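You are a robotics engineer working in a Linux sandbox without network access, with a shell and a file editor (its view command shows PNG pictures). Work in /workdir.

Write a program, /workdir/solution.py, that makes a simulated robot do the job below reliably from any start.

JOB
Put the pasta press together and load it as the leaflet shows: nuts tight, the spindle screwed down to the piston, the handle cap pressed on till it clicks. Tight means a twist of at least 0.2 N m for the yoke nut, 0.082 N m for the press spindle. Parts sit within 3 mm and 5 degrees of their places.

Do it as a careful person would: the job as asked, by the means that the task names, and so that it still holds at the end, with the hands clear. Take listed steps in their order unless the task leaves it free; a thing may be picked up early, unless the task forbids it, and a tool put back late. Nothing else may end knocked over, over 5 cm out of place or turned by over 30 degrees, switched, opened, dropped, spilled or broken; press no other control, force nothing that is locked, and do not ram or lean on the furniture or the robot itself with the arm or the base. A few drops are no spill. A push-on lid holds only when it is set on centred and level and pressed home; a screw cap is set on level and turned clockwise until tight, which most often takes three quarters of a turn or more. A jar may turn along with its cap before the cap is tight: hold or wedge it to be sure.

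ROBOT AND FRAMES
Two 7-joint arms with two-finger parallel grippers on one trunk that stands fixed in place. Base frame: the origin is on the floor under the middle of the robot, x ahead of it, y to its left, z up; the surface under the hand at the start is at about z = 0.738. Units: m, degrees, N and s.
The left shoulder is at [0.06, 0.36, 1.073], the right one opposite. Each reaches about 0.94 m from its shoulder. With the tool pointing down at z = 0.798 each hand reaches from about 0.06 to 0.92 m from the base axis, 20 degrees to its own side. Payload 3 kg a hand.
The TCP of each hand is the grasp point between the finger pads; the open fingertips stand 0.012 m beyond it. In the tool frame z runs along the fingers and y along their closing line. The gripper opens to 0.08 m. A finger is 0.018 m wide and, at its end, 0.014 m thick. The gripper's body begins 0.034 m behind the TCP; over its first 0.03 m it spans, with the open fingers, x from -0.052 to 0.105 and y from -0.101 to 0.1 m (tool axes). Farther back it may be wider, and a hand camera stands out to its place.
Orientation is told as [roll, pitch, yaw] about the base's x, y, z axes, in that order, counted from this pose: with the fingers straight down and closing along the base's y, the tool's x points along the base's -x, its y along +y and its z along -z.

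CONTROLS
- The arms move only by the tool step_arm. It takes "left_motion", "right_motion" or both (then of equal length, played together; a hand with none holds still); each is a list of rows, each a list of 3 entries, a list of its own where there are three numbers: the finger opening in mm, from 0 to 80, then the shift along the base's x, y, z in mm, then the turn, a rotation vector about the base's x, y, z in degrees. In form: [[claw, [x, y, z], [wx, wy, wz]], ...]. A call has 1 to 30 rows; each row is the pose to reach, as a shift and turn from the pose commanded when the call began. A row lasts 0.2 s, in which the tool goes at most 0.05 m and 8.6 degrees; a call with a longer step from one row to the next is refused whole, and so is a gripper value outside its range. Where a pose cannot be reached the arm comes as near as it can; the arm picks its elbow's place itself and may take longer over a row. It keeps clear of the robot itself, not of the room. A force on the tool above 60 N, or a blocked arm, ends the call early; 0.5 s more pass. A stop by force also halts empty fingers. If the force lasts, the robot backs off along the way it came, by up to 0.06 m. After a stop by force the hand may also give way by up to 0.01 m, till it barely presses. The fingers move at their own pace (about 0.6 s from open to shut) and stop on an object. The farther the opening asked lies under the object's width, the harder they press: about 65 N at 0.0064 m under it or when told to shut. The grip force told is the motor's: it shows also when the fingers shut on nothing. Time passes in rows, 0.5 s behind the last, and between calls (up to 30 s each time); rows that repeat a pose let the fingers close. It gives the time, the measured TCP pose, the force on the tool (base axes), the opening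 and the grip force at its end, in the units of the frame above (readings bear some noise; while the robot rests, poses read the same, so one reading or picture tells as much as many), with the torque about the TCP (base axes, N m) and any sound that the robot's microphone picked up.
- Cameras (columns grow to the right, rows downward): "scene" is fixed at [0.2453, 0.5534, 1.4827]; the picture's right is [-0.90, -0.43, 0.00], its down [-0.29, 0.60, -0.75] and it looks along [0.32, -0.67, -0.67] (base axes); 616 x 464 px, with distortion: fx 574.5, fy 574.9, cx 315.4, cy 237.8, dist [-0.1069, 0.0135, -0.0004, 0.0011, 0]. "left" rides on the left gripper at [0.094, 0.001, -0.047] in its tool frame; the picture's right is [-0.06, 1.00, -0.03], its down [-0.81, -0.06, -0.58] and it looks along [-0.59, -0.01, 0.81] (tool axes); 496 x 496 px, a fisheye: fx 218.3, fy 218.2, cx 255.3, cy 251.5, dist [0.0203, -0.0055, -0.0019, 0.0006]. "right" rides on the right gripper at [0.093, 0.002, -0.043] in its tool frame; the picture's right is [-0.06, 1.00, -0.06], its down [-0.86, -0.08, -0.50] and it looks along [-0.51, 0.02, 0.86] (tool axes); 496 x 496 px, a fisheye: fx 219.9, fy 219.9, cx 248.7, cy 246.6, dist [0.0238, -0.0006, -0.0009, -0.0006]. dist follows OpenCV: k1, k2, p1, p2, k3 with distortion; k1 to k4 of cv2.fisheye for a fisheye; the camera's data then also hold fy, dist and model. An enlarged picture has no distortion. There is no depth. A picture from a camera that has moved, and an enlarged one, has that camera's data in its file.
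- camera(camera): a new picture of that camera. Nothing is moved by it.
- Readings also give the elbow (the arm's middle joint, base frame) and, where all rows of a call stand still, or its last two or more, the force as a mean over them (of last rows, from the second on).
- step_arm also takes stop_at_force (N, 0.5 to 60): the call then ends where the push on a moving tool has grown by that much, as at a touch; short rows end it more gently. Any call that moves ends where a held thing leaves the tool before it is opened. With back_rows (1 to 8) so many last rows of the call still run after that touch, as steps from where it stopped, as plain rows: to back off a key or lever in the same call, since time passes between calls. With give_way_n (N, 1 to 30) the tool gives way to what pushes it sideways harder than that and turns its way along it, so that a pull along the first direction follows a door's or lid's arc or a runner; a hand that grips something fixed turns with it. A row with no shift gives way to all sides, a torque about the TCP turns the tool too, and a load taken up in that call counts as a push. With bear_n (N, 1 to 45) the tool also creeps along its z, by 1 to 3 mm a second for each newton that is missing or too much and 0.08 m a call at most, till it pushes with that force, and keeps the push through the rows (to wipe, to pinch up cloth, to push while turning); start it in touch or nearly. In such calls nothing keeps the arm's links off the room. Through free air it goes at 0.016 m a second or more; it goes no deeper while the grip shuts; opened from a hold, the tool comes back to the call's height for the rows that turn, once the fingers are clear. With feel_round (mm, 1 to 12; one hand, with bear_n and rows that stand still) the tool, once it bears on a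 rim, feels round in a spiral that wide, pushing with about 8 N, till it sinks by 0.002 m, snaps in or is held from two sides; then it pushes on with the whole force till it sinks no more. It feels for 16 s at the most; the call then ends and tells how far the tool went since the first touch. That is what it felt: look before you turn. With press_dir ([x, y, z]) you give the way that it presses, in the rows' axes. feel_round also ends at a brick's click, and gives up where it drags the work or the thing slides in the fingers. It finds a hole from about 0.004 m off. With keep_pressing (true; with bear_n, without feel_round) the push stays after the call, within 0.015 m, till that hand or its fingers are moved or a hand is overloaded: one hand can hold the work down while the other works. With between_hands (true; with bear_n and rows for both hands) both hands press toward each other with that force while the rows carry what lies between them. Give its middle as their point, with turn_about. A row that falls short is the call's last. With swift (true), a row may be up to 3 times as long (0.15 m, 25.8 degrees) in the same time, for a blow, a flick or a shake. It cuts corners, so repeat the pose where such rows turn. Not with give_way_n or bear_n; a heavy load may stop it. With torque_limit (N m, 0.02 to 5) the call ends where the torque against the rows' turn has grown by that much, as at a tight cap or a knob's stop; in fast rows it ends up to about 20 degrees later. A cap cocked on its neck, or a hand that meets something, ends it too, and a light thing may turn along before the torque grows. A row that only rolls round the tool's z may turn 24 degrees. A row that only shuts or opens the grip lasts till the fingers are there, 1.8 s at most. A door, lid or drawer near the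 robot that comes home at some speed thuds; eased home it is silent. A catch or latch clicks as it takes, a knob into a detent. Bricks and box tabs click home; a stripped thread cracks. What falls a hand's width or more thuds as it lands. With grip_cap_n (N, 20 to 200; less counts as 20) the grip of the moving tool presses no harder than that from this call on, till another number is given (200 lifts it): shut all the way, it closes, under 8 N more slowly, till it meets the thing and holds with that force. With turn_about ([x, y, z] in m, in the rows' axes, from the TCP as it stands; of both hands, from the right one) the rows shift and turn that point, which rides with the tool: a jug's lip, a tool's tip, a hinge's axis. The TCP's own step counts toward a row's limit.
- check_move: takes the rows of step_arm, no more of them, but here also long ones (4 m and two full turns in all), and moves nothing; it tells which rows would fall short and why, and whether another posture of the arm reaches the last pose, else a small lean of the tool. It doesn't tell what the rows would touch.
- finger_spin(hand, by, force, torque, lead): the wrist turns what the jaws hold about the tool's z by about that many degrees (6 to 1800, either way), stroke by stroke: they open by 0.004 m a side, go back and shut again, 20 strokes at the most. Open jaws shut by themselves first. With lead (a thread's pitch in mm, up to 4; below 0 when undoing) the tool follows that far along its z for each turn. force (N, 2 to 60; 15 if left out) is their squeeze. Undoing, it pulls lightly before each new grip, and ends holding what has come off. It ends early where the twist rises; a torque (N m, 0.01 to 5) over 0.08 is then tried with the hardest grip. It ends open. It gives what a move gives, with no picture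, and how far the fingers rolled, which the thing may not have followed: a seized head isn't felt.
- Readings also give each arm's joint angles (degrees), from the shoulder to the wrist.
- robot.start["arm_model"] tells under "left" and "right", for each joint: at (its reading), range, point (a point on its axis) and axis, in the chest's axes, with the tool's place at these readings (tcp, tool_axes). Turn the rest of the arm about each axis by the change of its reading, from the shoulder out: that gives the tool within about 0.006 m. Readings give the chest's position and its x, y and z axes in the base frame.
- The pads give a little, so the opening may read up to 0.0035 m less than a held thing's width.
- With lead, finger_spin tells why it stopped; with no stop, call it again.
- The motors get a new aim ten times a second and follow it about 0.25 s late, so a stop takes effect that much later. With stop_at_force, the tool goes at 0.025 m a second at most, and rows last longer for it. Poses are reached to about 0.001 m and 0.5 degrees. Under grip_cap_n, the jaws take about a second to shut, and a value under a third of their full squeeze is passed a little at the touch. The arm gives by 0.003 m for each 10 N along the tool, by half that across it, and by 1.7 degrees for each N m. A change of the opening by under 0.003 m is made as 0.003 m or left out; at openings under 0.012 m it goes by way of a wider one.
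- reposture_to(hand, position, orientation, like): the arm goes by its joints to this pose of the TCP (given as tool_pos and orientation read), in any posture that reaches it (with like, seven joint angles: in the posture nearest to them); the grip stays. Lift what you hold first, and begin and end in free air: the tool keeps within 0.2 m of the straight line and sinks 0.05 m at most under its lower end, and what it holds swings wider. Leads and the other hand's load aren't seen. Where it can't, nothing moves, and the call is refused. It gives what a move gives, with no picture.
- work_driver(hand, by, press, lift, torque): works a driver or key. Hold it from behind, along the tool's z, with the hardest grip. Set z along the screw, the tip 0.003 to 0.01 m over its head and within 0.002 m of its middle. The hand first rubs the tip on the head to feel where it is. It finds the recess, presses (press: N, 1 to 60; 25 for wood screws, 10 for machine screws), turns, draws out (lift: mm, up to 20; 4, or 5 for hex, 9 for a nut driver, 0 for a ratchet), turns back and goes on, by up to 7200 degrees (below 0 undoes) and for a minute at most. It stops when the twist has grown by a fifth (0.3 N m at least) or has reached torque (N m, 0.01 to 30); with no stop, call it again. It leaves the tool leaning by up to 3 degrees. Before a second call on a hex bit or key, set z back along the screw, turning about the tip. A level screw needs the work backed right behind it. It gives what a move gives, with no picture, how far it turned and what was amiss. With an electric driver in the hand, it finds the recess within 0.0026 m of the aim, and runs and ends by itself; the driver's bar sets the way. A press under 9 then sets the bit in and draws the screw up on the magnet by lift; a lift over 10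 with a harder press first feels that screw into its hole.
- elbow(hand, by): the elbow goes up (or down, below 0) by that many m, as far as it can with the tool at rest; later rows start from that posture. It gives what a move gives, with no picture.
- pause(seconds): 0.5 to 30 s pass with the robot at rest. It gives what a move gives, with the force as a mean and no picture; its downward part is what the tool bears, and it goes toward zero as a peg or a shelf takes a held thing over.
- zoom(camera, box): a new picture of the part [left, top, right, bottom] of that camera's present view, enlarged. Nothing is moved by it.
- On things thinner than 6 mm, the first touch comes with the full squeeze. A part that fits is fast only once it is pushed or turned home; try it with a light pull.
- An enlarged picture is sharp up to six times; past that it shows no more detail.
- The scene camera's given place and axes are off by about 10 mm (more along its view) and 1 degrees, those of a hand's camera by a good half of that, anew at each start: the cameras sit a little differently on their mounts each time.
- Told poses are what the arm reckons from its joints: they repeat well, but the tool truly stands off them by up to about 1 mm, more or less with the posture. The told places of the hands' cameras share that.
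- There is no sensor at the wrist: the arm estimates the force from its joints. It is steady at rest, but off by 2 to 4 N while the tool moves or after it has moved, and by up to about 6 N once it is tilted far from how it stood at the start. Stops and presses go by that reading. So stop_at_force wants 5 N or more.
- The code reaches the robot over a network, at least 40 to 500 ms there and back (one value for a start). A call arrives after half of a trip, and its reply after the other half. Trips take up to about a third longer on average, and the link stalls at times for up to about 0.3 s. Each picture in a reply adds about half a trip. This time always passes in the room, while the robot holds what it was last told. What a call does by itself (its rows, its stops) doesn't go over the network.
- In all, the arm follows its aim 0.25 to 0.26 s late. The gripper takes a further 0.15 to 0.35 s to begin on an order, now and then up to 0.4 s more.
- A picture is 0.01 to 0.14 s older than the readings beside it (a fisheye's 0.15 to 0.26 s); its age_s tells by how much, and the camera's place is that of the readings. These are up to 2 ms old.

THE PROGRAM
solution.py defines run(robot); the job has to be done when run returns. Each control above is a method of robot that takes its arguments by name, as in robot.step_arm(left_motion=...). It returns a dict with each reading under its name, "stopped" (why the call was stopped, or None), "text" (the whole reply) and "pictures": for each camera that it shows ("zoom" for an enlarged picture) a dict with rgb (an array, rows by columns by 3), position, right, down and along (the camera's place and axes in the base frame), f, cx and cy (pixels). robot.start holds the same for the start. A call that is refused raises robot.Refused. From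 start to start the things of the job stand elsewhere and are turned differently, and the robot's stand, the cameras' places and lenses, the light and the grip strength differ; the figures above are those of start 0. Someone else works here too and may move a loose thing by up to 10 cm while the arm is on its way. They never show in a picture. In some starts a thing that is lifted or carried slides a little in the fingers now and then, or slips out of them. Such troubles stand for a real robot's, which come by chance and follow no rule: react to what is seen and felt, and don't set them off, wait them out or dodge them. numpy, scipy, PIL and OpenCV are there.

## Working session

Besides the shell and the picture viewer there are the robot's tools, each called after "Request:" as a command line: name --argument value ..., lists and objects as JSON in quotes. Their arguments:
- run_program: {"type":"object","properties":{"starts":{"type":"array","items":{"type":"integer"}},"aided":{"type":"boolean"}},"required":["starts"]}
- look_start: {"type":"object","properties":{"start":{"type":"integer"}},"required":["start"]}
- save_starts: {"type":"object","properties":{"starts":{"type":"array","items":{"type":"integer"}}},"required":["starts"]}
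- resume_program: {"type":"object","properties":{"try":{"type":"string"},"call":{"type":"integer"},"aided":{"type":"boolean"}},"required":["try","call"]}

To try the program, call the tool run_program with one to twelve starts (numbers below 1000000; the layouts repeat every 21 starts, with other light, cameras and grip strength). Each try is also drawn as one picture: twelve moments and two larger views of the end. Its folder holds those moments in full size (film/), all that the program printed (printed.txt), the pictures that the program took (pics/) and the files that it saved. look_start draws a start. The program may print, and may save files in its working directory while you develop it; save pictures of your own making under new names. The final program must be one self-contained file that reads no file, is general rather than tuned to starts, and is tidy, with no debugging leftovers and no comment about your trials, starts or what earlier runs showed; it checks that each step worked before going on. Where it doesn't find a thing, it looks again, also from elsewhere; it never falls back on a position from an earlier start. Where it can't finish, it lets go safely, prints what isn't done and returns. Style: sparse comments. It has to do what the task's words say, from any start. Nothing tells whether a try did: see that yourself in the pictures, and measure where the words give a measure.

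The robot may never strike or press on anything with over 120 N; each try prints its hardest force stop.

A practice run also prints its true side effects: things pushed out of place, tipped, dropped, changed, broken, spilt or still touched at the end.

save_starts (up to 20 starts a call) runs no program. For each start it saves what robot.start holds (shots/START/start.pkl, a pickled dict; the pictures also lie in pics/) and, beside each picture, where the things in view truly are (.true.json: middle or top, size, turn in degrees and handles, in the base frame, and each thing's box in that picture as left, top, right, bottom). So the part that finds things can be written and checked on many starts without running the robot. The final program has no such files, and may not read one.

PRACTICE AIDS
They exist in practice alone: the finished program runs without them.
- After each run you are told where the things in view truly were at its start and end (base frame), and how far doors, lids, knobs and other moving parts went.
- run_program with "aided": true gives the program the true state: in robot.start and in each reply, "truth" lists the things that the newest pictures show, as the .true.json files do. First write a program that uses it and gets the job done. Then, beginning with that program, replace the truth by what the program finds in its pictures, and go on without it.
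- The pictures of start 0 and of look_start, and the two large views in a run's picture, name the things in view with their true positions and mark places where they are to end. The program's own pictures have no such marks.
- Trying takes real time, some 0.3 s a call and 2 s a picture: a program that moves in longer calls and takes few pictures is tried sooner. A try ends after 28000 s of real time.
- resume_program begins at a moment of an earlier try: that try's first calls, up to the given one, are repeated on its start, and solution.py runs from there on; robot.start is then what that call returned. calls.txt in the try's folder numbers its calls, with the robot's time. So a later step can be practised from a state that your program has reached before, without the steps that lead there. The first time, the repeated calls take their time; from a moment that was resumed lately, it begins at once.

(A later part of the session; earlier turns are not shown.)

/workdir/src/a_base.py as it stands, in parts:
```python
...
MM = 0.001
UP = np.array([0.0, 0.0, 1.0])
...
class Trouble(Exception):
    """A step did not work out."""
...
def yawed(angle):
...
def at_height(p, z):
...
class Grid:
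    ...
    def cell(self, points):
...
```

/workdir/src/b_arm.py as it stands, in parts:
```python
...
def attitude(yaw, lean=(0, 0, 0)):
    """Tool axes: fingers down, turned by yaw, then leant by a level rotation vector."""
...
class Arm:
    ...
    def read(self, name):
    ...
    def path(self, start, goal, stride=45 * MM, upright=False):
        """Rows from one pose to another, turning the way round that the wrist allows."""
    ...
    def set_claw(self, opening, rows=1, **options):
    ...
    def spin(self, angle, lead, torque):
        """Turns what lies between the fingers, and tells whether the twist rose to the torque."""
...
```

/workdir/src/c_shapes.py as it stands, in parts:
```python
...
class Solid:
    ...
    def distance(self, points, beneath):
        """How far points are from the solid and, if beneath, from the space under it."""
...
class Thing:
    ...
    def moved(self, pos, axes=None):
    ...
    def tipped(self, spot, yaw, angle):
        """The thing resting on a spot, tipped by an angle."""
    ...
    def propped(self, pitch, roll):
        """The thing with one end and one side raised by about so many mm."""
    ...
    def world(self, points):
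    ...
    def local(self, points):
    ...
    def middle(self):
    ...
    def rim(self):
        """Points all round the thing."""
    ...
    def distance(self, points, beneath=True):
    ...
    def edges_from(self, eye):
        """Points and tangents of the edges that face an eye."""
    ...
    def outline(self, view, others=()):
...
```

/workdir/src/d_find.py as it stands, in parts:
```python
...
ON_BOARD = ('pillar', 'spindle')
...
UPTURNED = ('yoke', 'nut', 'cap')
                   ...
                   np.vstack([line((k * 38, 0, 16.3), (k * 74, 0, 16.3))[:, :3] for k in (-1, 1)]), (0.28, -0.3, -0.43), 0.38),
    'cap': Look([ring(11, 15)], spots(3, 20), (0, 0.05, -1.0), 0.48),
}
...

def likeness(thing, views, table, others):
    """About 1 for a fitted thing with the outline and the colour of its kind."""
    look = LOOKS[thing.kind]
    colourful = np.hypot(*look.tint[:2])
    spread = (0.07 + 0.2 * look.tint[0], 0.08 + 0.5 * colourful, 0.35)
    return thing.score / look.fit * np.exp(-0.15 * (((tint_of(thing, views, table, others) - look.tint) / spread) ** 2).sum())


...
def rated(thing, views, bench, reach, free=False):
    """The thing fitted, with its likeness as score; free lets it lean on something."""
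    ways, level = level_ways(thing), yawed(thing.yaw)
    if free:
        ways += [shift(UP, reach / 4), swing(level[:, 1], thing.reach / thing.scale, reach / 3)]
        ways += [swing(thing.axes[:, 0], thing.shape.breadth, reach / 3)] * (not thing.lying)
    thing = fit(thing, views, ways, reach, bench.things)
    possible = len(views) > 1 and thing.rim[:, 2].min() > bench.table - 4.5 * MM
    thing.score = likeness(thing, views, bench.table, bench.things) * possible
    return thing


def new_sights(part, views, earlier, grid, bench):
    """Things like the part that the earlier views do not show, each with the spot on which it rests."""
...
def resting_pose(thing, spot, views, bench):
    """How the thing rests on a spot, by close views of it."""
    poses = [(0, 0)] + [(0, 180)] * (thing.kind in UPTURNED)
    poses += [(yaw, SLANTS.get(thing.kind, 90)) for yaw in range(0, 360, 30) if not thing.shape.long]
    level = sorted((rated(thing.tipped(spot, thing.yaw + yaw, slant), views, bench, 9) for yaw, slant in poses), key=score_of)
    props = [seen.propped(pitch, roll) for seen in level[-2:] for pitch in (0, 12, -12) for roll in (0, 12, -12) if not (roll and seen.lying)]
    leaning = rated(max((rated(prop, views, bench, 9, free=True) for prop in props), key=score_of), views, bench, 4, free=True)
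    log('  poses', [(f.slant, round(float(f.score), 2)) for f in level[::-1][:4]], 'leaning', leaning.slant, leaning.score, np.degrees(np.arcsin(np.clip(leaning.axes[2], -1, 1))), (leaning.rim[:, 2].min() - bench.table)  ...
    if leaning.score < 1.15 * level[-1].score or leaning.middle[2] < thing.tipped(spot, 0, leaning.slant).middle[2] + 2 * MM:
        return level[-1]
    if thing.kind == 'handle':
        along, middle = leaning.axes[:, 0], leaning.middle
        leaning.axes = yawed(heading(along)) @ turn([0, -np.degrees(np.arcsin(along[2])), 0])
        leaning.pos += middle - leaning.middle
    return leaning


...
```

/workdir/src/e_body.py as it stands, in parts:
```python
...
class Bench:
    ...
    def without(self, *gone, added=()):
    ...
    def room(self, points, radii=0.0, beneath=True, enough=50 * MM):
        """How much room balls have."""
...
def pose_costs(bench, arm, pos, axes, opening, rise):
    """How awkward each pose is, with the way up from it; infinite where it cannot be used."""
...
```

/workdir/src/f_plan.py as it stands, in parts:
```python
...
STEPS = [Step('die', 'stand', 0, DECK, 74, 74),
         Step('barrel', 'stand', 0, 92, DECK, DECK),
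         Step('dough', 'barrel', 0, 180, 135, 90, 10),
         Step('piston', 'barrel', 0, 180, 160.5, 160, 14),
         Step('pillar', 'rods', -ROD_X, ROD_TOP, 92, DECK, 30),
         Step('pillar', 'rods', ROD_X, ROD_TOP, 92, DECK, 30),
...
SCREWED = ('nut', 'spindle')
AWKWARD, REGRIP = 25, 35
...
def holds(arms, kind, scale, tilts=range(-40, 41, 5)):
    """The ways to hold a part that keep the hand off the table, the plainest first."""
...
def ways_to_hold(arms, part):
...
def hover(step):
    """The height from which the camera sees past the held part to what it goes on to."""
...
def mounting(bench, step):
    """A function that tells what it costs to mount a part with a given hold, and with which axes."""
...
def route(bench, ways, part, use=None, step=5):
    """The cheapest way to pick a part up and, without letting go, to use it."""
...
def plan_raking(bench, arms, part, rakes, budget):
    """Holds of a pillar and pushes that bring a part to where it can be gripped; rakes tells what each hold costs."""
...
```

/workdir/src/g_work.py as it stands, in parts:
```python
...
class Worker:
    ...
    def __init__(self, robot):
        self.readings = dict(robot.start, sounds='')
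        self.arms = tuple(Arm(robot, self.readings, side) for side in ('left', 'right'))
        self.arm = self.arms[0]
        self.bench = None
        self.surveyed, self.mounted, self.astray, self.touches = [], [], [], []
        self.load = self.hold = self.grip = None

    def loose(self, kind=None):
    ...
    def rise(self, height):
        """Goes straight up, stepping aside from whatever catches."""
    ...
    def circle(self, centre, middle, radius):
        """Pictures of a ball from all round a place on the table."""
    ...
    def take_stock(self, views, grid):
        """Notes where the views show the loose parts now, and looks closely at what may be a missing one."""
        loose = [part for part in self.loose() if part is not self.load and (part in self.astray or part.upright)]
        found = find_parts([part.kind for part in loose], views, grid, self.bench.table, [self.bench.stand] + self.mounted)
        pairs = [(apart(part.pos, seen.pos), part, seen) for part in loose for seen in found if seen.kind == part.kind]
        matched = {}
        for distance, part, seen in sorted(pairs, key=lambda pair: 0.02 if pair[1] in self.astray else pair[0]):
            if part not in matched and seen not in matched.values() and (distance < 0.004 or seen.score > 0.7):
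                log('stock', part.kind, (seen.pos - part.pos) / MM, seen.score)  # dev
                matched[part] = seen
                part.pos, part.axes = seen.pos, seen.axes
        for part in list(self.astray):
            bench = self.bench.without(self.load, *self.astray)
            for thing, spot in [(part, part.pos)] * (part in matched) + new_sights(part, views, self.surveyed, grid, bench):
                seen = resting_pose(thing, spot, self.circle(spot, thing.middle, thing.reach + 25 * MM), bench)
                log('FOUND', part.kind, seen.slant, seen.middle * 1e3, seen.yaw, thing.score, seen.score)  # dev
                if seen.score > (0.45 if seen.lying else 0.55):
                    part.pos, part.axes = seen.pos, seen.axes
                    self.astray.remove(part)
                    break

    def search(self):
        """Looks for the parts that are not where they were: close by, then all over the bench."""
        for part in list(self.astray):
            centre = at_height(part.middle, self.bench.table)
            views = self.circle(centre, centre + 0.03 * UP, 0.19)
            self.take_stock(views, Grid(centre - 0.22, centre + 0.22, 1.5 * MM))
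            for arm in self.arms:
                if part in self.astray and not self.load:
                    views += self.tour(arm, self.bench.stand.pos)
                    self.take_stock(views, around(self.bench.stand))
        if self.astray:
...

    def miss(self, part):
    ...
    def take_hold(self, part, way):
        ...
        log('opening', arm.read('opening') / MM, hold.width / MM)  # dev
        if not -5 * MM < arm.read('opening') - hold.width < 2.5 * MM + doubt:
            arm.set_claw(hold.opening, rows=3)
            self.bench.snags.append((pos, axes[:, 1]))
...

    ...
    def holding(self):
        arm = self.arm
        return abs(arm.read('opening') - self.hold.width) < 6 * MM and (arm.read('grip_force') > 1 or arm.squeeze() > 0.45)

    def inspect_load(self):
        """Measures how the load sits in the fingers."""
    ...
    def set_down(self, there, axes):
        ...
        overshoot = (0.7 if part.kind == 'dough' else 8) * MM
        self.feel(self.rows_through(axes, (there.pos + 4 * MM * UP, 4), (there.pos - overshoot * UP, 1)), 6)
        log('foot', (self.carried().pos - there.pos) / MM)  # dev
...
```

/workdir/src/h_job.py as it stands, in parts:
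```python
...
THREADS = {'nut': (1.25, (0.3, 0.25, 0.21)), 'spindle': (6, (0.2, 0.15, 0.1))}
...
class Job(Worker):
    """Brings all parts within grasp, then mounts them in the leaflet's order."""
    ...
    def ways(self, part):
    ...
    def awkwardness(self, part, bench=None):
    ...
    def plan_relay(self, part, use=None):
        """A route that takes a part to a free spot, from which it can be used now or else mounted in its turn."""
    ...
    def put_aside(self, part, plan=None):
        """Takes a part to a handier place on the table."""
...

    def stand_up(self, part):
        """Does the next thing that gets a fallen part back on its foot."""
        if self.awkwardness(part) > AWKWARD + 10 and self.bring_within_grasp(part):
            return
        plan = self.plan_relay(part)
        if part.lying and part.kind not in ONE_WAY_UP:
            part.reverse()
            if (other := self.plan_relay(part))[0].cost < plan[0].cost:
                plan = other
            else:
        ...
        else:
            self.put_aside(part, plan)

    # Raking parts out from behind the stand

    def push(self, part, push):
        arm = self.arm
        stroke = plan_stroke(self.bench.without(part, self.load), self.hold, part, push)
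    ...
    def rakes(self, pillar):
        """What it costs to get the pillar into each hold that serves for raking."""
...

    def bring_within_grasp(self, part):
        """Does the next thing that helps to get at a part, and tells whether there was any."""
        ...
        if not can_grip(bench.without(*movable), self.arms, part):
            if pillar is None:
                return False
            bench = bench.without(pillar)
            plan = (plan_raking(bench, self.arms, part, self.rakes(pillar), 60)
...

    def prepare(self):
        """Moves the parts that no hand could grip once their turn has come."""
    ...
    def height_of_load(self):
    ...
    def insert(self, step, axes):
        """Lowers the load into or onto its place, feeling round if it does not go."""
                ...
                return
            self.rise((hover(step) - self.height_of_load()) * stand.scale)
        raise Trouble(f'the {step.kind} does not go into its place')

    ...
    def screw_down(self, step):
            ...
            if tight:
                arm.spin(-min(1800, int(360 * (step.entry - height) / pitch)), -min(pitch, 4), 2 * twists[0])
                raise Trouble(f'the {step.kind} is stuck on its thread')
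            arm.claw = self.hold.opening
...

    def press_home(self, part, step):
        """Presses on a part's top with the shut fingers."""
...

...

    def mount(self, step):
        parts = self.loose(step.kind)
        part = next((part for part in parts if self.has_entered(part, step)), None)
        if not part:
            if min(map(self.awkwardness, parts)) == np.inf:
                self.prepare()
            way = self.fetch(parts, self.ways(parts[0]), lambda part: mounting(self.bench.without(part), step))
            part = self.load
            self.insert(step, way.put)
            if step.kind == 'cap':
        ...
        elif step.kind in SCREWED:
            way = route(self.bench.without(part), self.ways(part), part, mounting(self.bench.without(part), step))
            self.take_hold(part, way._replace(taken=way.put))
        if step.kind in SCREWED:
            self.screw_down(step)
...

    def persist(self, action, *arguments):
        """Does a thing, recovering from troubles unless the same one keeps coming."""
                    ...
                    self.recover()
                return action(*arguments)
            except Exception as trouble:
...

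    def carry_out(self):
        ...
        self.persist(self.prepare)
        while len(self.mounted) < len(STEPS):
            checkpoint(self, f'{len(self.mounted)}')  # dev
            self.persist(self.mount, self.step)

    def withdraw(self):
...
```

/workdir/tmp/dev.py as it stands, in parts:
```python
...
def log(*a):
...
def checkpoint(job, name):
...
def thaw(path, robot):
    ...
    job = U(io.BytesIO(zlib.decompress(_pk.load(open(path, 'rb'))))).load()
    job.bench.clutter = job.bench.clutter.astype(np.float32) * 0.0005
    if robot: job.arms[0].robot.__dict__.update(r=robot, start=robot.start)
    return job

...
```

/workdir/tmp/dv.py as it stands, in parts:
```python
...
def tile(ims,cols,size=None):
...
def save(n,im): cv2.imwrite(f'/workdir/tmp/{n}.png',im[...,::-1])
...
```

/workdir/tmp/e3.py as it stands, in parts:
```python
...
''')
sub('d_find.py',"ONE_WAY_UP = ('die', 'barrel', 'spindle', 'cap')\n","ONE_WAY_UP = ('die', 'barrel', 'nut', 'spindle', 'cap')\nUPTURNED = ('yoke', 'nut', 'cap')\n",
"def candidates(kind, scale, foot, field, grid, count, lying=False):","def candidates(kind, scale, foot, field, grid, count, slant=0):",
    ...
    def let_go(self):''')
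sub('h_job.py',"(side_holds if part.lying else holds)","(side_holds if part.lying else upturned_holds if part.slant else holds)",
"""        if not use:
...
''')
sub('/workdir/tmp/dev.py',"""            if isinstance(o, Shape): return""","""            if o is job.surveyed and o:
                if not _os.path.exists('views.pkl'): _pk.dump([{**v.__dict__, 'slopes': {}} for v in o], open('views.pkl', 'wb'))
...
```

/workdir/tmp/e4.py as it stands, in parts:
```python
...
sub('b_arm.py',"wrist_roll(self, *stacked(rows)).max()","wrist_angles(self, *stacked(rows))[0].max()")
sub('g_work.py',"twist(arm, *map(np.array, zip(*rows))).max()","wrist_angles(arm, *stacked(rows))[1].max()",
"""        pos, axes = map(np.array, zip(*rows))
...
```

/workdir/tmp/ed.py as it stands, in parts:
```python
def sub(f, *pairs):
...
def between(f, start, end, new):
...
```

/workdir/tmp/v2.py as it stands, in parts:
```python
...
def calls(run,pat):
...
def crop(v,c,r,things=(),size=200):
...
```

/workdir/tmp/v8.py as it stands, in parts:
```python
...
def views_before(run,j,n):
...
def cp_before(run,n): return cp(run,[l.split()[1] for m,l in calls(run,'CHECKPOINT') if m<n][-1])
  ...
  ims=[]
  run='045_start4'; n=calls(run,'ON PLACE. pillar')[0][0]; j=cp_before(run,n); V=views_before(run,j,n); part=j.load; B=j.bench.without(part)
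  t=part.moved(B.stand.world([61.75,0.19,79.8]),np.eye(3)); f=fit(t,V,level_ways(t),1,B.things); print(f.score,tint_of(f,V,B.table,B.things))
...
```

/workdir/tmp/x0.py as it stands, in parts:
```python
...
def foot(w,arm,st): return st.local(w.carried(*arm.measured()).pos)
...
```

View /workdir/tmp/a.png

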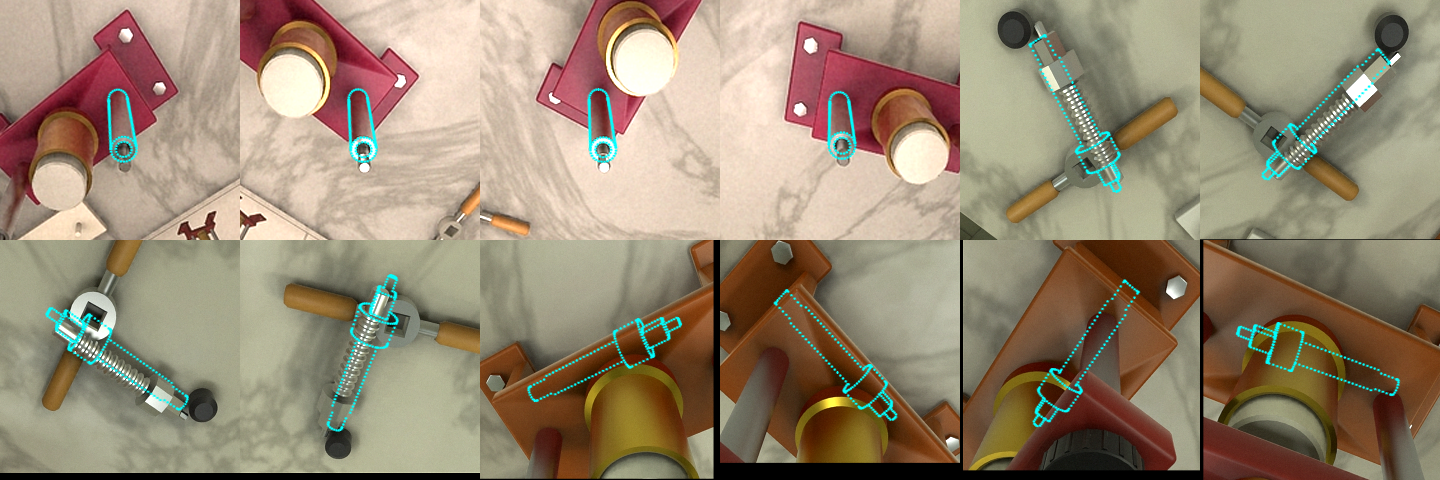

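```bash
cd /workdir && python - <<'E'
import sys; sys.path.insert(0,'tmp')
from ed import *
sub('d_find.py','''def likeness(thing, views, table, others):''','''def likeness(thing, views, table, others, leeway=1.0):''',
"    spread = (0.07 + 0.2 * look.tint[0], 0.08 + 0.5 * colourful, 0.35)\n","    spread = leeway * np.array([0.07 + 0.2 * look.tint[0], 0.08 + 0.5 * colourful, 0.35])\n",
'''    possible = len(views) > 1 and thing.rim[:, 2].min() > bench.table - 4.5 * MM
    thing.score = likeness(thing, views, bench.table, bench.things) * possible
''','''    shown = sum(len(thing.outline(v, bench.things)[0]) / max(1, len(thing.edges_from(v.pos)[0])) for v in views)
    mirroring = thing.kind in ON_BOARD and bench.stand.distance(thing.middle) < 10 * MM and thing.middle[2] > bench.table + 0.07
    thing.score = likeness(thing, views, bench.table, bench.things, 5 if mirroring else 1)
    thing.score *= shown > 1.1 and thing.rim[:, 2].min() > bench.table - 4.5 * MM
''',
"    props = [seen.propped(pitch, roll) for seen in level[-2:] for pitch in (0, 12, -12) for roll in (0, 12, -12) if not (roll and seen.lying)]\n",
"""    props = [seen.propped(pitch, roll) for seen in level[-2:] for pitch in range(-24, 25, 12)
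             for roll in ([0] if seen.lying else [-12, 0, 12])]
""")
E
cd tmp; export OMP_NUM_THREADS=1 OPENBLAS_NUM_THREADS=1; python v7.py 045_start1 045_start30 045_start9 2>&1 | grep -v "^   LEAN" | cut -c1-170 | sed 's/045_start//; s/poses //'; python - <<'E'
from v8 import *
run='045_start4'; n=calls(run,'ON PLACE. pillar')[0][0]; j=cp_before(run,n); V=views_before(run,j,n); part=j.load; B=j.bench.without(part)
print(rated(part.moved(B.stand.world([61.75,0.19,79.8]),np.eye(3)),V,B,1).score)
E
grep -h "ON PLACE" ../runs/04[25]*/log.txt ../runs/039*/log.txt
```

```text
1 163 die 0 1.15  [(0, 1.15), (90, 0.23), (90, 0.22), (90, 0.22)] leaning 0 1.16 [-0.09 -0.19 89.79] 0.02
1 540 spindle 84.5 0.66  [(84.5, 0.67), (84.5, 0.63), (84.5, 0.36), (0, 0.33)] leaning 84.5 0.83 [-83.87   0.01  -6.13] 0.63
1 676 spindle 84.5 0.22  [(84.5, 0.22), (84.5, 0.2), (84.5, 0.19), (0, 0.18)] leaning 84.5 0.22 [-84.77   0.01   5.23] -0.27
1 706 spindle 84.5 0.37  [(84.5, 0.44), (84.5, 0.2), (84.5, 0.18), (84.5, 0.17)] leaning 84.5 0.43 [-85.02   0.02   4.98] -0.57
1 732 spindle 84.5 1.41  [(84.5, 0.17), (84.5, 0.11), (84.5, 0.07), (84.5, 0.0)] leaning 84.5 0.0 [-72.68  -0.01  17.32] -0.16
12 177 dough 0 1.25  [(0, 1.25), (90, 0.24), (90, 0.22), (90, 0.22)] leaning 0 1.31 [-0.15  0.06 89.84] 2.26
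12 267 die 0 1.21  [(0, 1.21), (90, 0.22), (90, 0.21), (90, 0.21)] leaning 0 1.22 [ 0.15  0.06 89.84] 0.68
12 319 die 0 1.15  [(0, 1.15), (90, 0.22), (90, 0.21), (90, 0.21)] leaning 0 1.15 [ 0.13  0.11 89.83] 0.62
12 639 pillar 90 1.12  [(90, 0.78), (90, 0.76), (0, 0.28), (90, 0.15)] leaning 90 1.12 [-84.84   0.    -5.16] -1.15
12 819 nut 180 1.06  [(180, 1.06), (0, 0.64), (90, 0.41), (90, 0.38)] leaning 180 1.06 [  0.28  -0.12 -89.7 ] -0.97
12 1108 handle 0 1.26  [(0, 1.26)] leaning 0 1.32 [ 0.08  0.02 89.91] -0.74
12 1174 handle 0 1.27  [(0, 1.27)] leaning 0 1.34 [ 0.14  0.08 89.84] -0.64
17 394 yoke 0 0.99  [(0, 0.99), (180, 0.62)] leaning 0 1.0 [-0.06  0.46 89.54] 0.39
17 465 yoke 0 0.87  [(0, 0.87), (180, 0.46)] leaning 0 0.94 [-1.13 -1.34 88.25] -2.01
17 566 spindle 84.5 1.07  [(84.5, 1.08), (84.5, 0.5), (84.5, 0.29), (84.5, 0.29)] leaning 84.5 1.13 [-84.55   0.     5.45] -0.41
17 662 spindle 84.5 0.97  [(84.5, 0.97), (84.5, 0.47), (84.5, 0.32), (0, 0.32)] leaning 84.5 1.04 [-84.52  -0.     5.48] -1.12
30 347 piston 90 0.76  [(90, 0.77), (90, 0.75), (90, 0.71), (90, 0.55)] leaning 90 0.91 [-88.25  -0.01  -1.75] -1.62
30 610 nut 0 1.08  [(0, 1.08), (180, 0.57), (90, 0.3), (90, 0.28)] leaning 0 1.08 [ 1.33  0.4  88.62] -0.69
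30 722 spindle 84.5 0.79  [(84.5, 0.78), (84.5, 0.59), (0, 0.38), (84.5, 0.35)] leaning 84.5 0.86 [-88.95  -0.     1.05] -0.89
30 822 spindle 0 1.28  [(0, 1.28), (84.5, 0.23), (84.5, 0.19), (84.5, 0.18)] leaning 0 1.29 [ 0.08  0.19 89.79] 0.31
30 992 cap 90 0.47  [(90, 0.48), (90, 0.47), (90, 0.4), (90, 0.4)] leaning 0 0.6 [-13.67  -0.44  76.33] 3.59
9 212 die 0 0.99  [(0, 0.99), (90, 0.28), (90, 0.27), (90, 0.27)] leaning 0 1.15 [ 0.5   0.32 89.41] -1.54
9 375 piston 0 0.79  [(0, 0.78), (90, 0.32), (90, 0.31), (90, 0.3)] leaning 0 1.04 [-0.15 -0.04 89.84] -0.52
9 444 piston 0 0.88  [(0, 0.89), (90, 0.33), (90, 0.31), (90, 0.3)] leaning 0 1.14 [-0.03  0.21 89.79] -0.22
9 582 pillar 90 0.72  [(90, 0.52), (90, 0.51), (0, 0.21), (90, 0.14)] leaning 90 0.68 [-79.11   0.04  10.89] -1.9
9 745 nut 0 1.11  [(0, 1.11), (180, 0.53), (90, 0.33), (90, 0.33)] leaning 0 1.13 [-0.87  0.12 89.13] -0.55
9 989 handle 0 0.96  [(0, 0.96)] leaning 0 1.22 [ 0.03 -0.19 89.81] -1.51
9 1097 cap 90 0.77  [(90, 0.77), (90, 0.77), (90, 0.77), (90, 0.47)] leaning 90 0.8 [-89.21   0.     0.79] -0.37
0.9602735942369138
ON PLACE? yoke [  0.79   0.08 213.03] 0.79
ON PLACE? handle [  0.72   0.08 296.33] 1.1
ON PLACE? dough [  5.58   2.77 106.75] 0.26
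ON PLACE? piston [  1.73  -1.62 152.16] 0.0
ON PLACE? cap [ -5.04  -2.81 313.48] 0.07
ON PLACE? pillar [61.75  0.19 79.81] 0.0
ON PLACE? pillar [61.71  0.27 80.08] 0.0
```

```bash
cd /workdir/tmp; export OMP_NUM_THREADS=1 OPENBLAS_NUM_THREADS=1; python - <<'E'
from v8 import *
ims=[]
for run in ('045_start30','045_start9'):
  n,l=calls(run,'FOUND cap')[-1]; j=cp_before(run,n); V=views_before(run,j,n); part=j.loose('cap')[0]; v=[float(x) for x in l.replace('[',' ').replace(']',' ').split()[3:]]
  t=part.tipped(at_height(np.array(v[:3])*MM,j.bench.table),v[3],90); ims+=[crop(w,t.middle,0.03,[],180) for w in V]
save('a',tile(ims,8))
E
```

```text
(no output)
```

View /workdir/tmp/a.png

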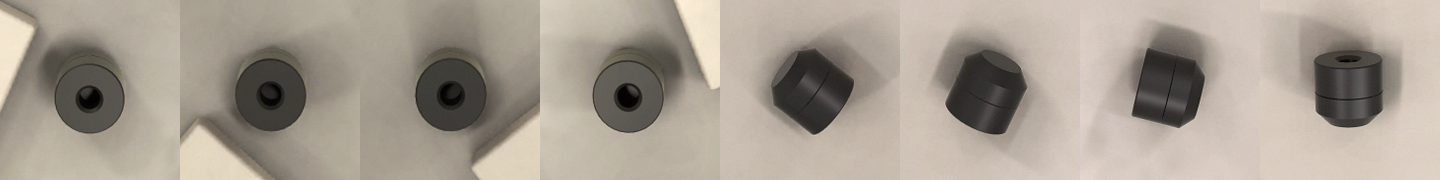

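```bash
cd /workdir && sed -i "s/'cap': Look(\[ring(11, 15)\], spots(3, 20)/'cap': Look([ring(11, 15)], spots(5.6, 20)/" src/d_find.py && cd tmp && export OMP_NUM_THREADS=1 OPENBLAS_NUM_THREADS=1 && python v7.py 045_start30 045_start9 2>&1 | grep cap | cut -c1-170
cat > t13.py <<'E'
"""share of fallen small parts that can be gripped, on the assembled press"""
from v8 import *
rng=np.random.default_rng(0)
for run in ('042_start10','042_start24','042_start33'):
  j=cp(run,'11'); part=j.loose('cap')[0]; B=j.bench.without(part); res=Counter()
  for k in range(120):
    spot=at_height(B.stand.pos+np.r_[rng.normal(size=2)*0.11,0],B.table)
    t=part.tipped(spot,rng.uniform(0,360),90)
    if B.room(t.rim,beneath=False).min()<0.001 or not B.bare[B.grid.cell(spot)]: continue
    a=route(B,ways_to_hold(j.arms,t),t).cost<np.inf; u=part.tipped(spot,0,0); b=route(B,ways_to_hold(j.arms,u),u,step=10).cost<np.inf
    c=b
    if not c:
        for arm in j.arms:
            ax=np.array([attitude(y,yawed(d)@(l,0,0)) for y in range(0,360,15) for l in (10,20,30,40,50,60) for d in range(0,360,15)])
            pos=spot+0.016*UP+0*ax[:,0]
            c|=pose_costs(B,arm,pos,ax,0.036,0.03).min()<np.inf
    res['n']+=1; res['lying']+=a; res['upright']+=b; res['either']+=a or b; res['any']+=a or c; res['under']+=B.stand.distance(spot)<0.001
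  print(run,{k:int(v) for k,v in res.items()})
E
timeout 550 python t13.py
```

```text
045_start30 992 cap 90 0.47  poses [(180, 1.15), (0, 0.56), (90, 0.48), (90, 0.47)] leaning 180 1.21 [  4.82  -0.47 -85.16] -0.84
045_start9 1097 cap 90 0.77  poses [(90, 0.77), (90, 0.77), (90, 0.77), (90, 0.47)] leaning 90 0.8 [-89.21   0.     0.79] -0.37
042_start10 {'n': 103, 'lying': 46, 'upright': 64, 'either': 64, 'any': 65, 'under': 7}
042_start24 {'n': 91, 'lying': 38, 'upright': 62, 'either': 63, 'any': 63, 'under': 10}
042_start33 {'n': 88, 'lying': 34, 'upright': 50, 'either': 50, 'any': 50, 'under': 14}
```

```bash
cd /workdir/tmp && export OMP_NUM_THREADS=1 OPENBLAS_NUM_THREADS=1 && cat > t14.py <<'E'
"""share of ungrippable fallen parts that the spindle could rake out"""
from v8 import *
import time
G['log']=lambda *a:None
rng=np.random.default_rng(0); kind=sys.argv[1]
for run in ('042_start10','042_start24','042_start33'):
  j=cp(run,'9'); part=j.loose(kind)[0]; B=j.bench.without(*j.loose()); out=[]; n=0; t0=time.time()
  while len(out)<8 and time.time()-t0<150:
    spot=at_height(B.stand.pos+np.r_[rng.normal(size=2)*0.11,0],B.table)
    u=part.tipped(spot,rng.uniform(0,360),0)
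    if B.room(u.rim,beneath=False).min()<0.001 or not B.bare[B.grid.cell(spot)]: continue
    n+=1
    if route(B,ways_to_hold(j.arms,u),u,step=10).cost<np.inf: continue
    plan=plan_raking(B,j.arms,u,{h:0 for h in holds(j.arms,'spindle',u.scale,(0,18,-18))},200)
    out.append(f'{np.round(B.stand.local(spot)[:2]).astype(int)}:{plan and len(plan)}')
  print(run,kind,n,' '.join(out),flush=True)
E
(timeout 550 python t14.py cap & timeout 550 python t14.py handle; wait)
```

```text
042_start10 cap 24 [-13 -17]:None [ -49 -170]:None [  29 -102]:4 [ 35 -58]:4 [-114 -196]:None [ 116 -139]:1 [ 187 -180]:3 [ -51 -127]:3
042_start10 handle 19 [-13 -17]:3 [ 135 -130]:2 [ -49 -170]:None [  29 -102]:9 [-114 -196]:None [ 116 -139]:2 [-122 -103]:6 [ -51 -127]:5
042_start24 cap 21 [  61 -214]:None [ -15 -180]:None [-55 -54]:None [20 12]:None [ 25 -90]:3 [30 -7]:None [ 49 -39]:None [-33 -42]:None
042_start24 handle 20 [  61 -214]:None [ -15 -180]:None [ 25 -90]:2 [30 -7]:5 [ 49 -39]:3 [ -5 -35]:2 [8 7]:None [ 133 -161]:6
042_start33 cap 13 [17 31]:None [12 59]:3 [-20 -32]:None [11  3]:None [  62 -212]:None [-33 -66]:5 [-45  34]:None [ -34 -123]:5
042_start33 handle 21 [ -34 -123]:9 [-37 -61]:9 [  80 -181]:4 [ -73 -139]:None [  15 -174]:None
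```

```bash
cd /workdir && python - <<'E'
import sys; sys.path.insert(0,'tmp')
from ed import *
between('g_work.py',"        for part in list(self.astray):\n            bench = self.bench.without(self.load, *self.astray)","    def search(self):",
'''        for part in list(self.astray):
            sights = new_sights(part, views, self.surveyed, grid, self.bench.without(self.load, *self.astray))
            if any(self.examine(part, thing, spot) for thing, spot in [(part, part.pos)] * (part in matched) + sights):
                self.astray.remove(part)

    def examine(self, part, thing, spot):
        """Looks at a thing on a spot from all round; if it is the part, notes how it rests."""
        views = self.circle(spot, thing.middle, thing.reach + 25 * MM)
        seen = resting_pose(thing, spot, views, self.bench.without(part, *self.astray))
        log('FOUND', part.kind, seen.slant, seen.middle * 1e3, seen.yaw, thing.score, seen.score)  # dev
        if seen.score < (0.45 if seen.lying else 0.55):
            return False
        part.pos, part.axes = seen.pos, seen.axes
        return True

''')
sub('g_work.py','''        if not -5 * MM < arm.read('opening') - hold.width < 2.5 * MM + doubt:
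''','''        self.width = arm.read('opening')
        if not (hold.width - 5 * MM if part.upright or part.slant else 6 * MM) < self.width < hold.width + 2.5 * MM + doubt:
''',"abs(arm.read('opening') - self.hold.width) < 6 * MM","abs(arm.read('opening') - self.width) < 6 * MM",
"self.load = self.hold = self.grip = None","self.load = self.hold = self.grip = self.width = None")
between('h_job.py',"    def stand_up(self","        plan = self.plan_relay(part)\n        if part.lying and",'''    def stand_up(self, part):
        """Does the next thing that gets a fallen part back on its foot."""
        if self.awkwardness(part) > AWKWARD + 10:
            lump = part.tipped(at_height(part.middle, part.rim[:, 2].min()), 0, 2)
            if part.lying and part.kind in UPTURNED and self.awkwardness(lump) < np.inf:
                part.pos, part.axes = lump.pos, lump.axes
            elif self.bring_within_grasp(part):
                return
''')
sub('h_job.py','''        else:
            self.put_aside(part, plan)

''','''        else:
            self.put_aside(part, plan)
        if not self.examine(part, part, at_height(part.middle, self.bench.table)):
            self.miss(part)

''',
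'''            if pillar is None:
                return False
''','''            if pillar is None:
                return self.free_a_rake(part, bench.without(*movable))
''',
'''    def bring_within_grasp(self, part):''','''    def free_a_rake(self, part, bench):
        """Takes the last mounted part off again if that leads to a rake for the part, and tells whether it did."""
        rake = max((k for k, p in enumerate(self.mounted) if p.kind in ON_BOARD), default=0)
        if not rake or not plan_raking(bench.without(*self.mounted[rake:]), self.arms, part, self.rakes(self.mounted[rake]), 400):
            return False
        self.dismount()
        return True

    def bring_within_grasp(self, part):''',
'''                arm.spin(-min(1800, int(360 * (step.entry - height) / pitch)), -min(pitch, 4), 2 * twists[0])
''','''                self.unscrew(step)
''',
'''    def press_home(self, part, step):''','''    def unscrew(self, step):
        pitch, twists = THREADS[step.kind]
        for _ in range(4):
            self.arm.spin(-1800, -min(pitch, 4), 2 * twists[0])
            if self.holding():
                break
        self.arm.set_claw(0, rows=3)

    def take_again(self, part, step):
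        """Grips a part that sits on the stand."""
        bench = self.bench.without(part)
        way = route(bench, self.ways(part), part, mounting(bench, step))
        if way.cost == np.inf:
            raise Trouble(f'the {part.kind} cannot be gripped where it is')
        self.take_hold(part, way._replace(taken=way.put) if step.kind in SCREWED else way)

    def lift_off(self, step):
        self.rise((hover(step) - self.height_of_load()) * self.bench.stand.scale)

    def dismount(self):
        part = self.mounted.pop()
        self.take_again(part, self.step)
        if part.kind in SCREWED:
            self.unscrew(self.step)
        self.lift_off(self.step)
        self.inspect_load()
        self.put_aside(part)

    def press_home(self, part, step):''',
'''            self.rise((hover(step) - self.height_of_load()) * stand.scale)
''','''            self.lift_off(step)
''',
'''            way = route(self.bench.without(part), self.ways(part), part, mounting(self.bench.without(part), step))
            self.take_hold(part, way._replace(taken=way.put))
''','''            self.take_again(part, step)
''',
'''            if min(map(self.awkwardness, parts)) == np.inf:
                self.prepare()
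''','''            if min(map(self.awkwardness, parts)) == np.inf:
                self.prepare()
            if self.step is not step:
                return
''',
'''    def mount(self, step):
        parts = self.loose(step.kind)
''','''    def mount(self):
        step, parts = self.step, self.loose(self.step.kind)
''',
'''        while len(self.mounted) < len(STEPS):
            checkpoint(self, f'{len(self.mounted)}')  # dev
            self.persist(self.mount, self.step)
''','''        for _ in range(2 * len(STEPS)):
            checkpoint(self, f'{len(self.mounted)}')  # dev
            self.persist(self.mount)
            if len(self.mounted) == len(STEPS):
                return
        raise Trouble('a part stays out of reach')
''',"def persist(self, action, *arguments):","def persist(self, action):","return action(*arguments)","return action()")
sub('/workdir/tmp/dev.py',"    job.bench.clutter = job.bench.clutter.astype(np.float32) * 0.0005\n","    job.bench.clutter = job.bench.clutter.astype(np.float32) * 0.0005\n    if not hasattr(job, 'width'): job.width = job.hold and job.hold.width\n")
E
cat > tmp/x8.py <<'E'
_carry = Job.carry_out
def _co(self):
    for _ in range(6):
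        log('DISMOUNT', self.mounted[-1].kind); self.dismount()
    _carry(self)
Job.carry_out = _co
E
N=12 W=130 tmp/lg 045_start12 119 125; tmp/build 042_start39 11 tmp/x8.py
```

```text
in hand dough [-0.24 0. -0.19] -0.23 0.32 0
 #122 t207 r 18r c34 [-0.1 -0.1 -45.8] S6 -> [500.5 139.6 817.3] F [-1.2 -0.1 0.3] o 33.6 g 1.3 TOUCH
foot [0.3 0.2 20.28]
in hand dough [0.01 0. -0.33] 0.01 0.33 0
TROUBLE <run_path>.Trouble: the dough could not be set down
CHECKPOINT trouble124 call 124
SET DOWN dough [520. 99.32 737.59]
 #125 t211 r 4r c34 [0. 0. 24.6] -> [500.2 138.9 841.9] F [-1.3 0.4 0. ] o 33.6 g 1.8
CHECKPOINT 11 call 680
```

```bash
cd /workdir && grep -n "def dismount\|def examine\|def free_a_rake" src/*.py && sed -i 's/(there.pos - overshoot \* UP, 1)), 6)/(there.pos - overshoot * UP, 1)))/' src/g_work.py && tmp/build 042_start39 11 tmp/x8.py
```

```text
src/g_work.py:213:    def examine(self, part, thing, spot):
src/h_job.py:150:    def free_a_rake(self, part, bench):
src/h_job.py:306:    def dismount(self):
CHECKPOINT 11 call 680
```

Request:
resume_program --try "042_start39" --call 680

```text
start 39: the program ran to its end; ended at 4093 s after 795 calls; force stops 0; side effects: none; picture: runs/046_start39/film.png
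truly, at the start (base frame, m): bronze die middle [0.66, -0.153, 0.755], turned 122.0 degrees; press barrel middle [0.57, 0.363, 0.795], turned 71.0 degrees; roll of stiff dough middle [0.835, 0.166, 0.781], turned 159.0 degrees; press piston middle [0.687, 0.117, 0.766], turned -158.0 degrees; press pillar middle [0.833, -0.011, 0.822], turned -148.0 degrees; press pillar middle [0.841, -0.071, 0.822], turned -152.0 degrees; press yoke middle [0.562, 0.046, 0.76], turned -69.0 degrees; press handle middle [0.81, 0.339, 0.755], turned -79.0 degrees; yoke nut middle [0.614, 0.264, 0.755], turned 62.0 degrees; yoke nut middle [0.673, -0.008, 0.755], turned 41.0 degrees; press spindle middle [0.869, -0.112, 0.817], turned -92.0 degrees; handle cap middle [0.75, -0.204, 0.757], turned 146.0 degrees
truly, at the end (base frame, m): bronze die middle [0.781, 0.145, 0.825], turned -140.0 degrees; press barrel middle [0.781, 0.145, 0.871], turned 80.0 degrees; roll of stiff dough middle [0.78, 0.145, 0.866], turned 170.0 degrees; press piston middle [0.781, 0.144, 0.918], turned 116.0 degrees; press pillar middle [0.767, 0.201, 0.886], turned -137.0 degrees; press pillar middle [0.794, 0.09, 0.886], turned -89.0 degrees; press yoke middle [0.781, 0.146, 0.961], turned -76.0 degrees; press handle middle [0.781, 0.146, 1.036], turned -69.0 degrees; yoke nut middle [0.767, 0.201, 0.974], turned -137.0 degrees; yoke nut middle [0.794, 0.09, 0.974], turned 129.0 degrees; press spindle middle [0.781, 0.146, 0.994], turned -71.0 degrees; handle cap middle [0.781, 0.146, 1.054], turned -101.0 degrees
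The pasta press is put together and loaded.
```

```bash
cd /workdir && ls runs | tail -1; C=2500 tmp/ev 046_start39; grep -A1 "'by': -" runs/046_start39/log.txt | cut -c1-420 | head -8
```

```text
046_start39
DISMOUNT handle
PICK handle 11.96 left 0 0 [780.39 144.15 1028.28]|sight handle [1.06 -0.54] -0.22 0.37 0.87|opening 23.0 22.68|in hand handle [0.88 -0.17 -1.09] -0.3 0.49 0|SET DOWN handle [560. 92.07 748.07]|in hand handle [0.11 -0.06 -0.08] 0.07 0.48 0|foot [0.44 -0.49 0.39]|sight handle [-1.12 0.23] 0.28 0.42 1.01|DISMOUNT spindle
PICK spindle 6.35 left 0 0 [780.39 144.15 935.67]|sight spindle [0.31 -0.06] 0.0 0.34 1.41|opening 25.9 26.46|in hand spindle [-1.48 -0.15 -0.95] 0.04 0.24 0|SET DOWN spindle [560. -107.93 748.07]|in hand spindle [-0.96 -0.09 -0.47] -0.06 0.3 0|foot [0.31 0.31 -0.49]|sight spindle [0.39 -0.02] 0.0 0.4 1.49|DISMOUNT nut
PICK nut 6.31 left 0 0 [767.15 199.29 965.91]|sight nut [-0.01 -0.55] 0.0 0.48 0.25|opening 27.4 28.35|in hand nut [1.11 -0.3 0.71] -0.34 0.56 0|SET DOWN nut [580. 272.07 748.07]|in hand nut [-0.05 -0.24 0.04] -0.15 0.61 0|foot [0.3 -0.29 0.7 ]|sight nut [0.57 -0.64] 0.0 0.55 1.05|DISMOUNT nut
PICK nut 10.3 left 0 0 [793.62 89.01 965.91]|sight nut [0.05 -0.51] 0.0 0.44 0.23|opening 26.6 28.35|in hand nut [-0.28 -0.07 -0.18] -0.21 0.5 0|SET DOWN nut [680. -47.93 748.07]|in hand nut [0.18 -0.22 0.03] 0.04 0.57 0|foot [0.64 -0.58 0.69]|sight nut [0.14 -0.33] 0.0 0.51 0.89|DISMOUNT yoke
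PICK yoke 8.06 left 0 0 [780.39 144.15 948.42]|sight yoke [0.65 -0.33] -0.08 0.47 0.82|opening 34.2 34.02|in hand yoke [-1.16 -0.51 -0.84] -1.24 0.51 0|SET DOWN yoke [460. 392.07 748.07]|in hand yoke [0.39 -0.2 -0.08] 0.76 0.56 0|foot [0.21 0.25 -0.33]|sight yoke [0.62 1.54] 0.04 0.58 0.82|DISMOUNT pillar
PICK pillar 31.58 left 40 0 [767.15 199.29 823.68]|sight pillar [-0.53 0.94] 0.0 0.49 0.01|opening 16.6 17.01|in hand pillar [-0.05 -0.08 -0.25] 0.09 0.64 0|SET DOWN pillar [460. 72.07 748.07]|in hand pillar [-0.11 -0.14 -0.16] -0.01 0.62 0|foot [0.38 -0.46 -0.38]|sight pillar [-0.14 -0.13] 0.0 0.47 1.39|STUCK []
PICK pillar 12.32 left 0 0 [460.23 71.49 748.07]|sight pillar [0.48 -1.06] 0.0 0.56 1.68|opening 16.9 17.01|in hand pillar [1.2 -0.21 -0.66] 0.27 0.58 0|guide [0.13 -0.32 0. ] 0.0 0.36|foot [59.58 -0.59 92.33] 92 False|gauge pillar [60.08 0.02 80.46] 80 0.53
PICK yoke 8.18 left 0 0 [460.83 393.86 748.07]|sight yoke [-0.17 -0.16] -0.03 0.57 0.81|opening 34.2 34.02|in hand yoke [-0.68 -0.32 -0.12] -1.39 0.52 0|guide [0. 0. 0.] 0.0 0.14|foot [-0.32 -0.12 213.75] 212 True|gauge yoke [0.07 -0.41 212.78] 212 0.53
PICK nut 6.67 left 0 0 [580.87 271.14 748.07]|sight nut [-0.15 0.08] 0.0 0.54 1.04|opening 25.6 28.35|in hand nut [0.
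  #716 t1839 l finger_spin {'by': -1800, 'force': 25, 'lead': -4, 'torque': 0.4} -> [ 780.3  144.6 1037.4] F [ 1.6 -1.7 -0.4] Mz 0.08 o 41.4 g 0.0 sw -21/10/107 {'fingers rolled': -880.0, 'strokes': 6}
     TEXT ['fingers rolled: -880.0', 'strokes: 6']
  #717 t1900 l finger_spin {'by': -1800, 'force': 25, 'lead': -4, 'torque': 0.4} -> [ 780.8  145.1 1051.1] F [ 0.2 -0.2 -3.6] Mz 0.03 o 26.3 g 22.2 sw -15/8/98 {'stopped': 'it has come off its thread and is still held', 'fingers rolled': -710.0, 'strokes': 5}
     TEXT ['fingers rolled: -710.0', 'strokes: 5', 'stopped: it has come off its thread and is still held']
--
  #746 t2020 l finger_spin {'by': -1800, 'force': 25, 'lead': -1.25, 'torque': 0.6} -> [767.1 200.1 985. ] F [-0.7  1.2 -0.5] Mz 0.17 o 42.8 g 0.0 sw -34/12/110 {'fingers rolled': -900.0, 'strokes': 6}
     TEXT ['fingers rolled: -900.0', 'strokes: 6']
  #747 t2083 l finger_spin {'by': -1800, 'force': 25, 'lead': -1.25, 'torque': 0.6} -> [767.2 200.2 987.9] F [ 0.   0.8 -0.6] Mz -0.07 o 41.0 g 0.1 sw -26/9/102 {'fingers rolled': -710.0, 'strokes': 5}
```

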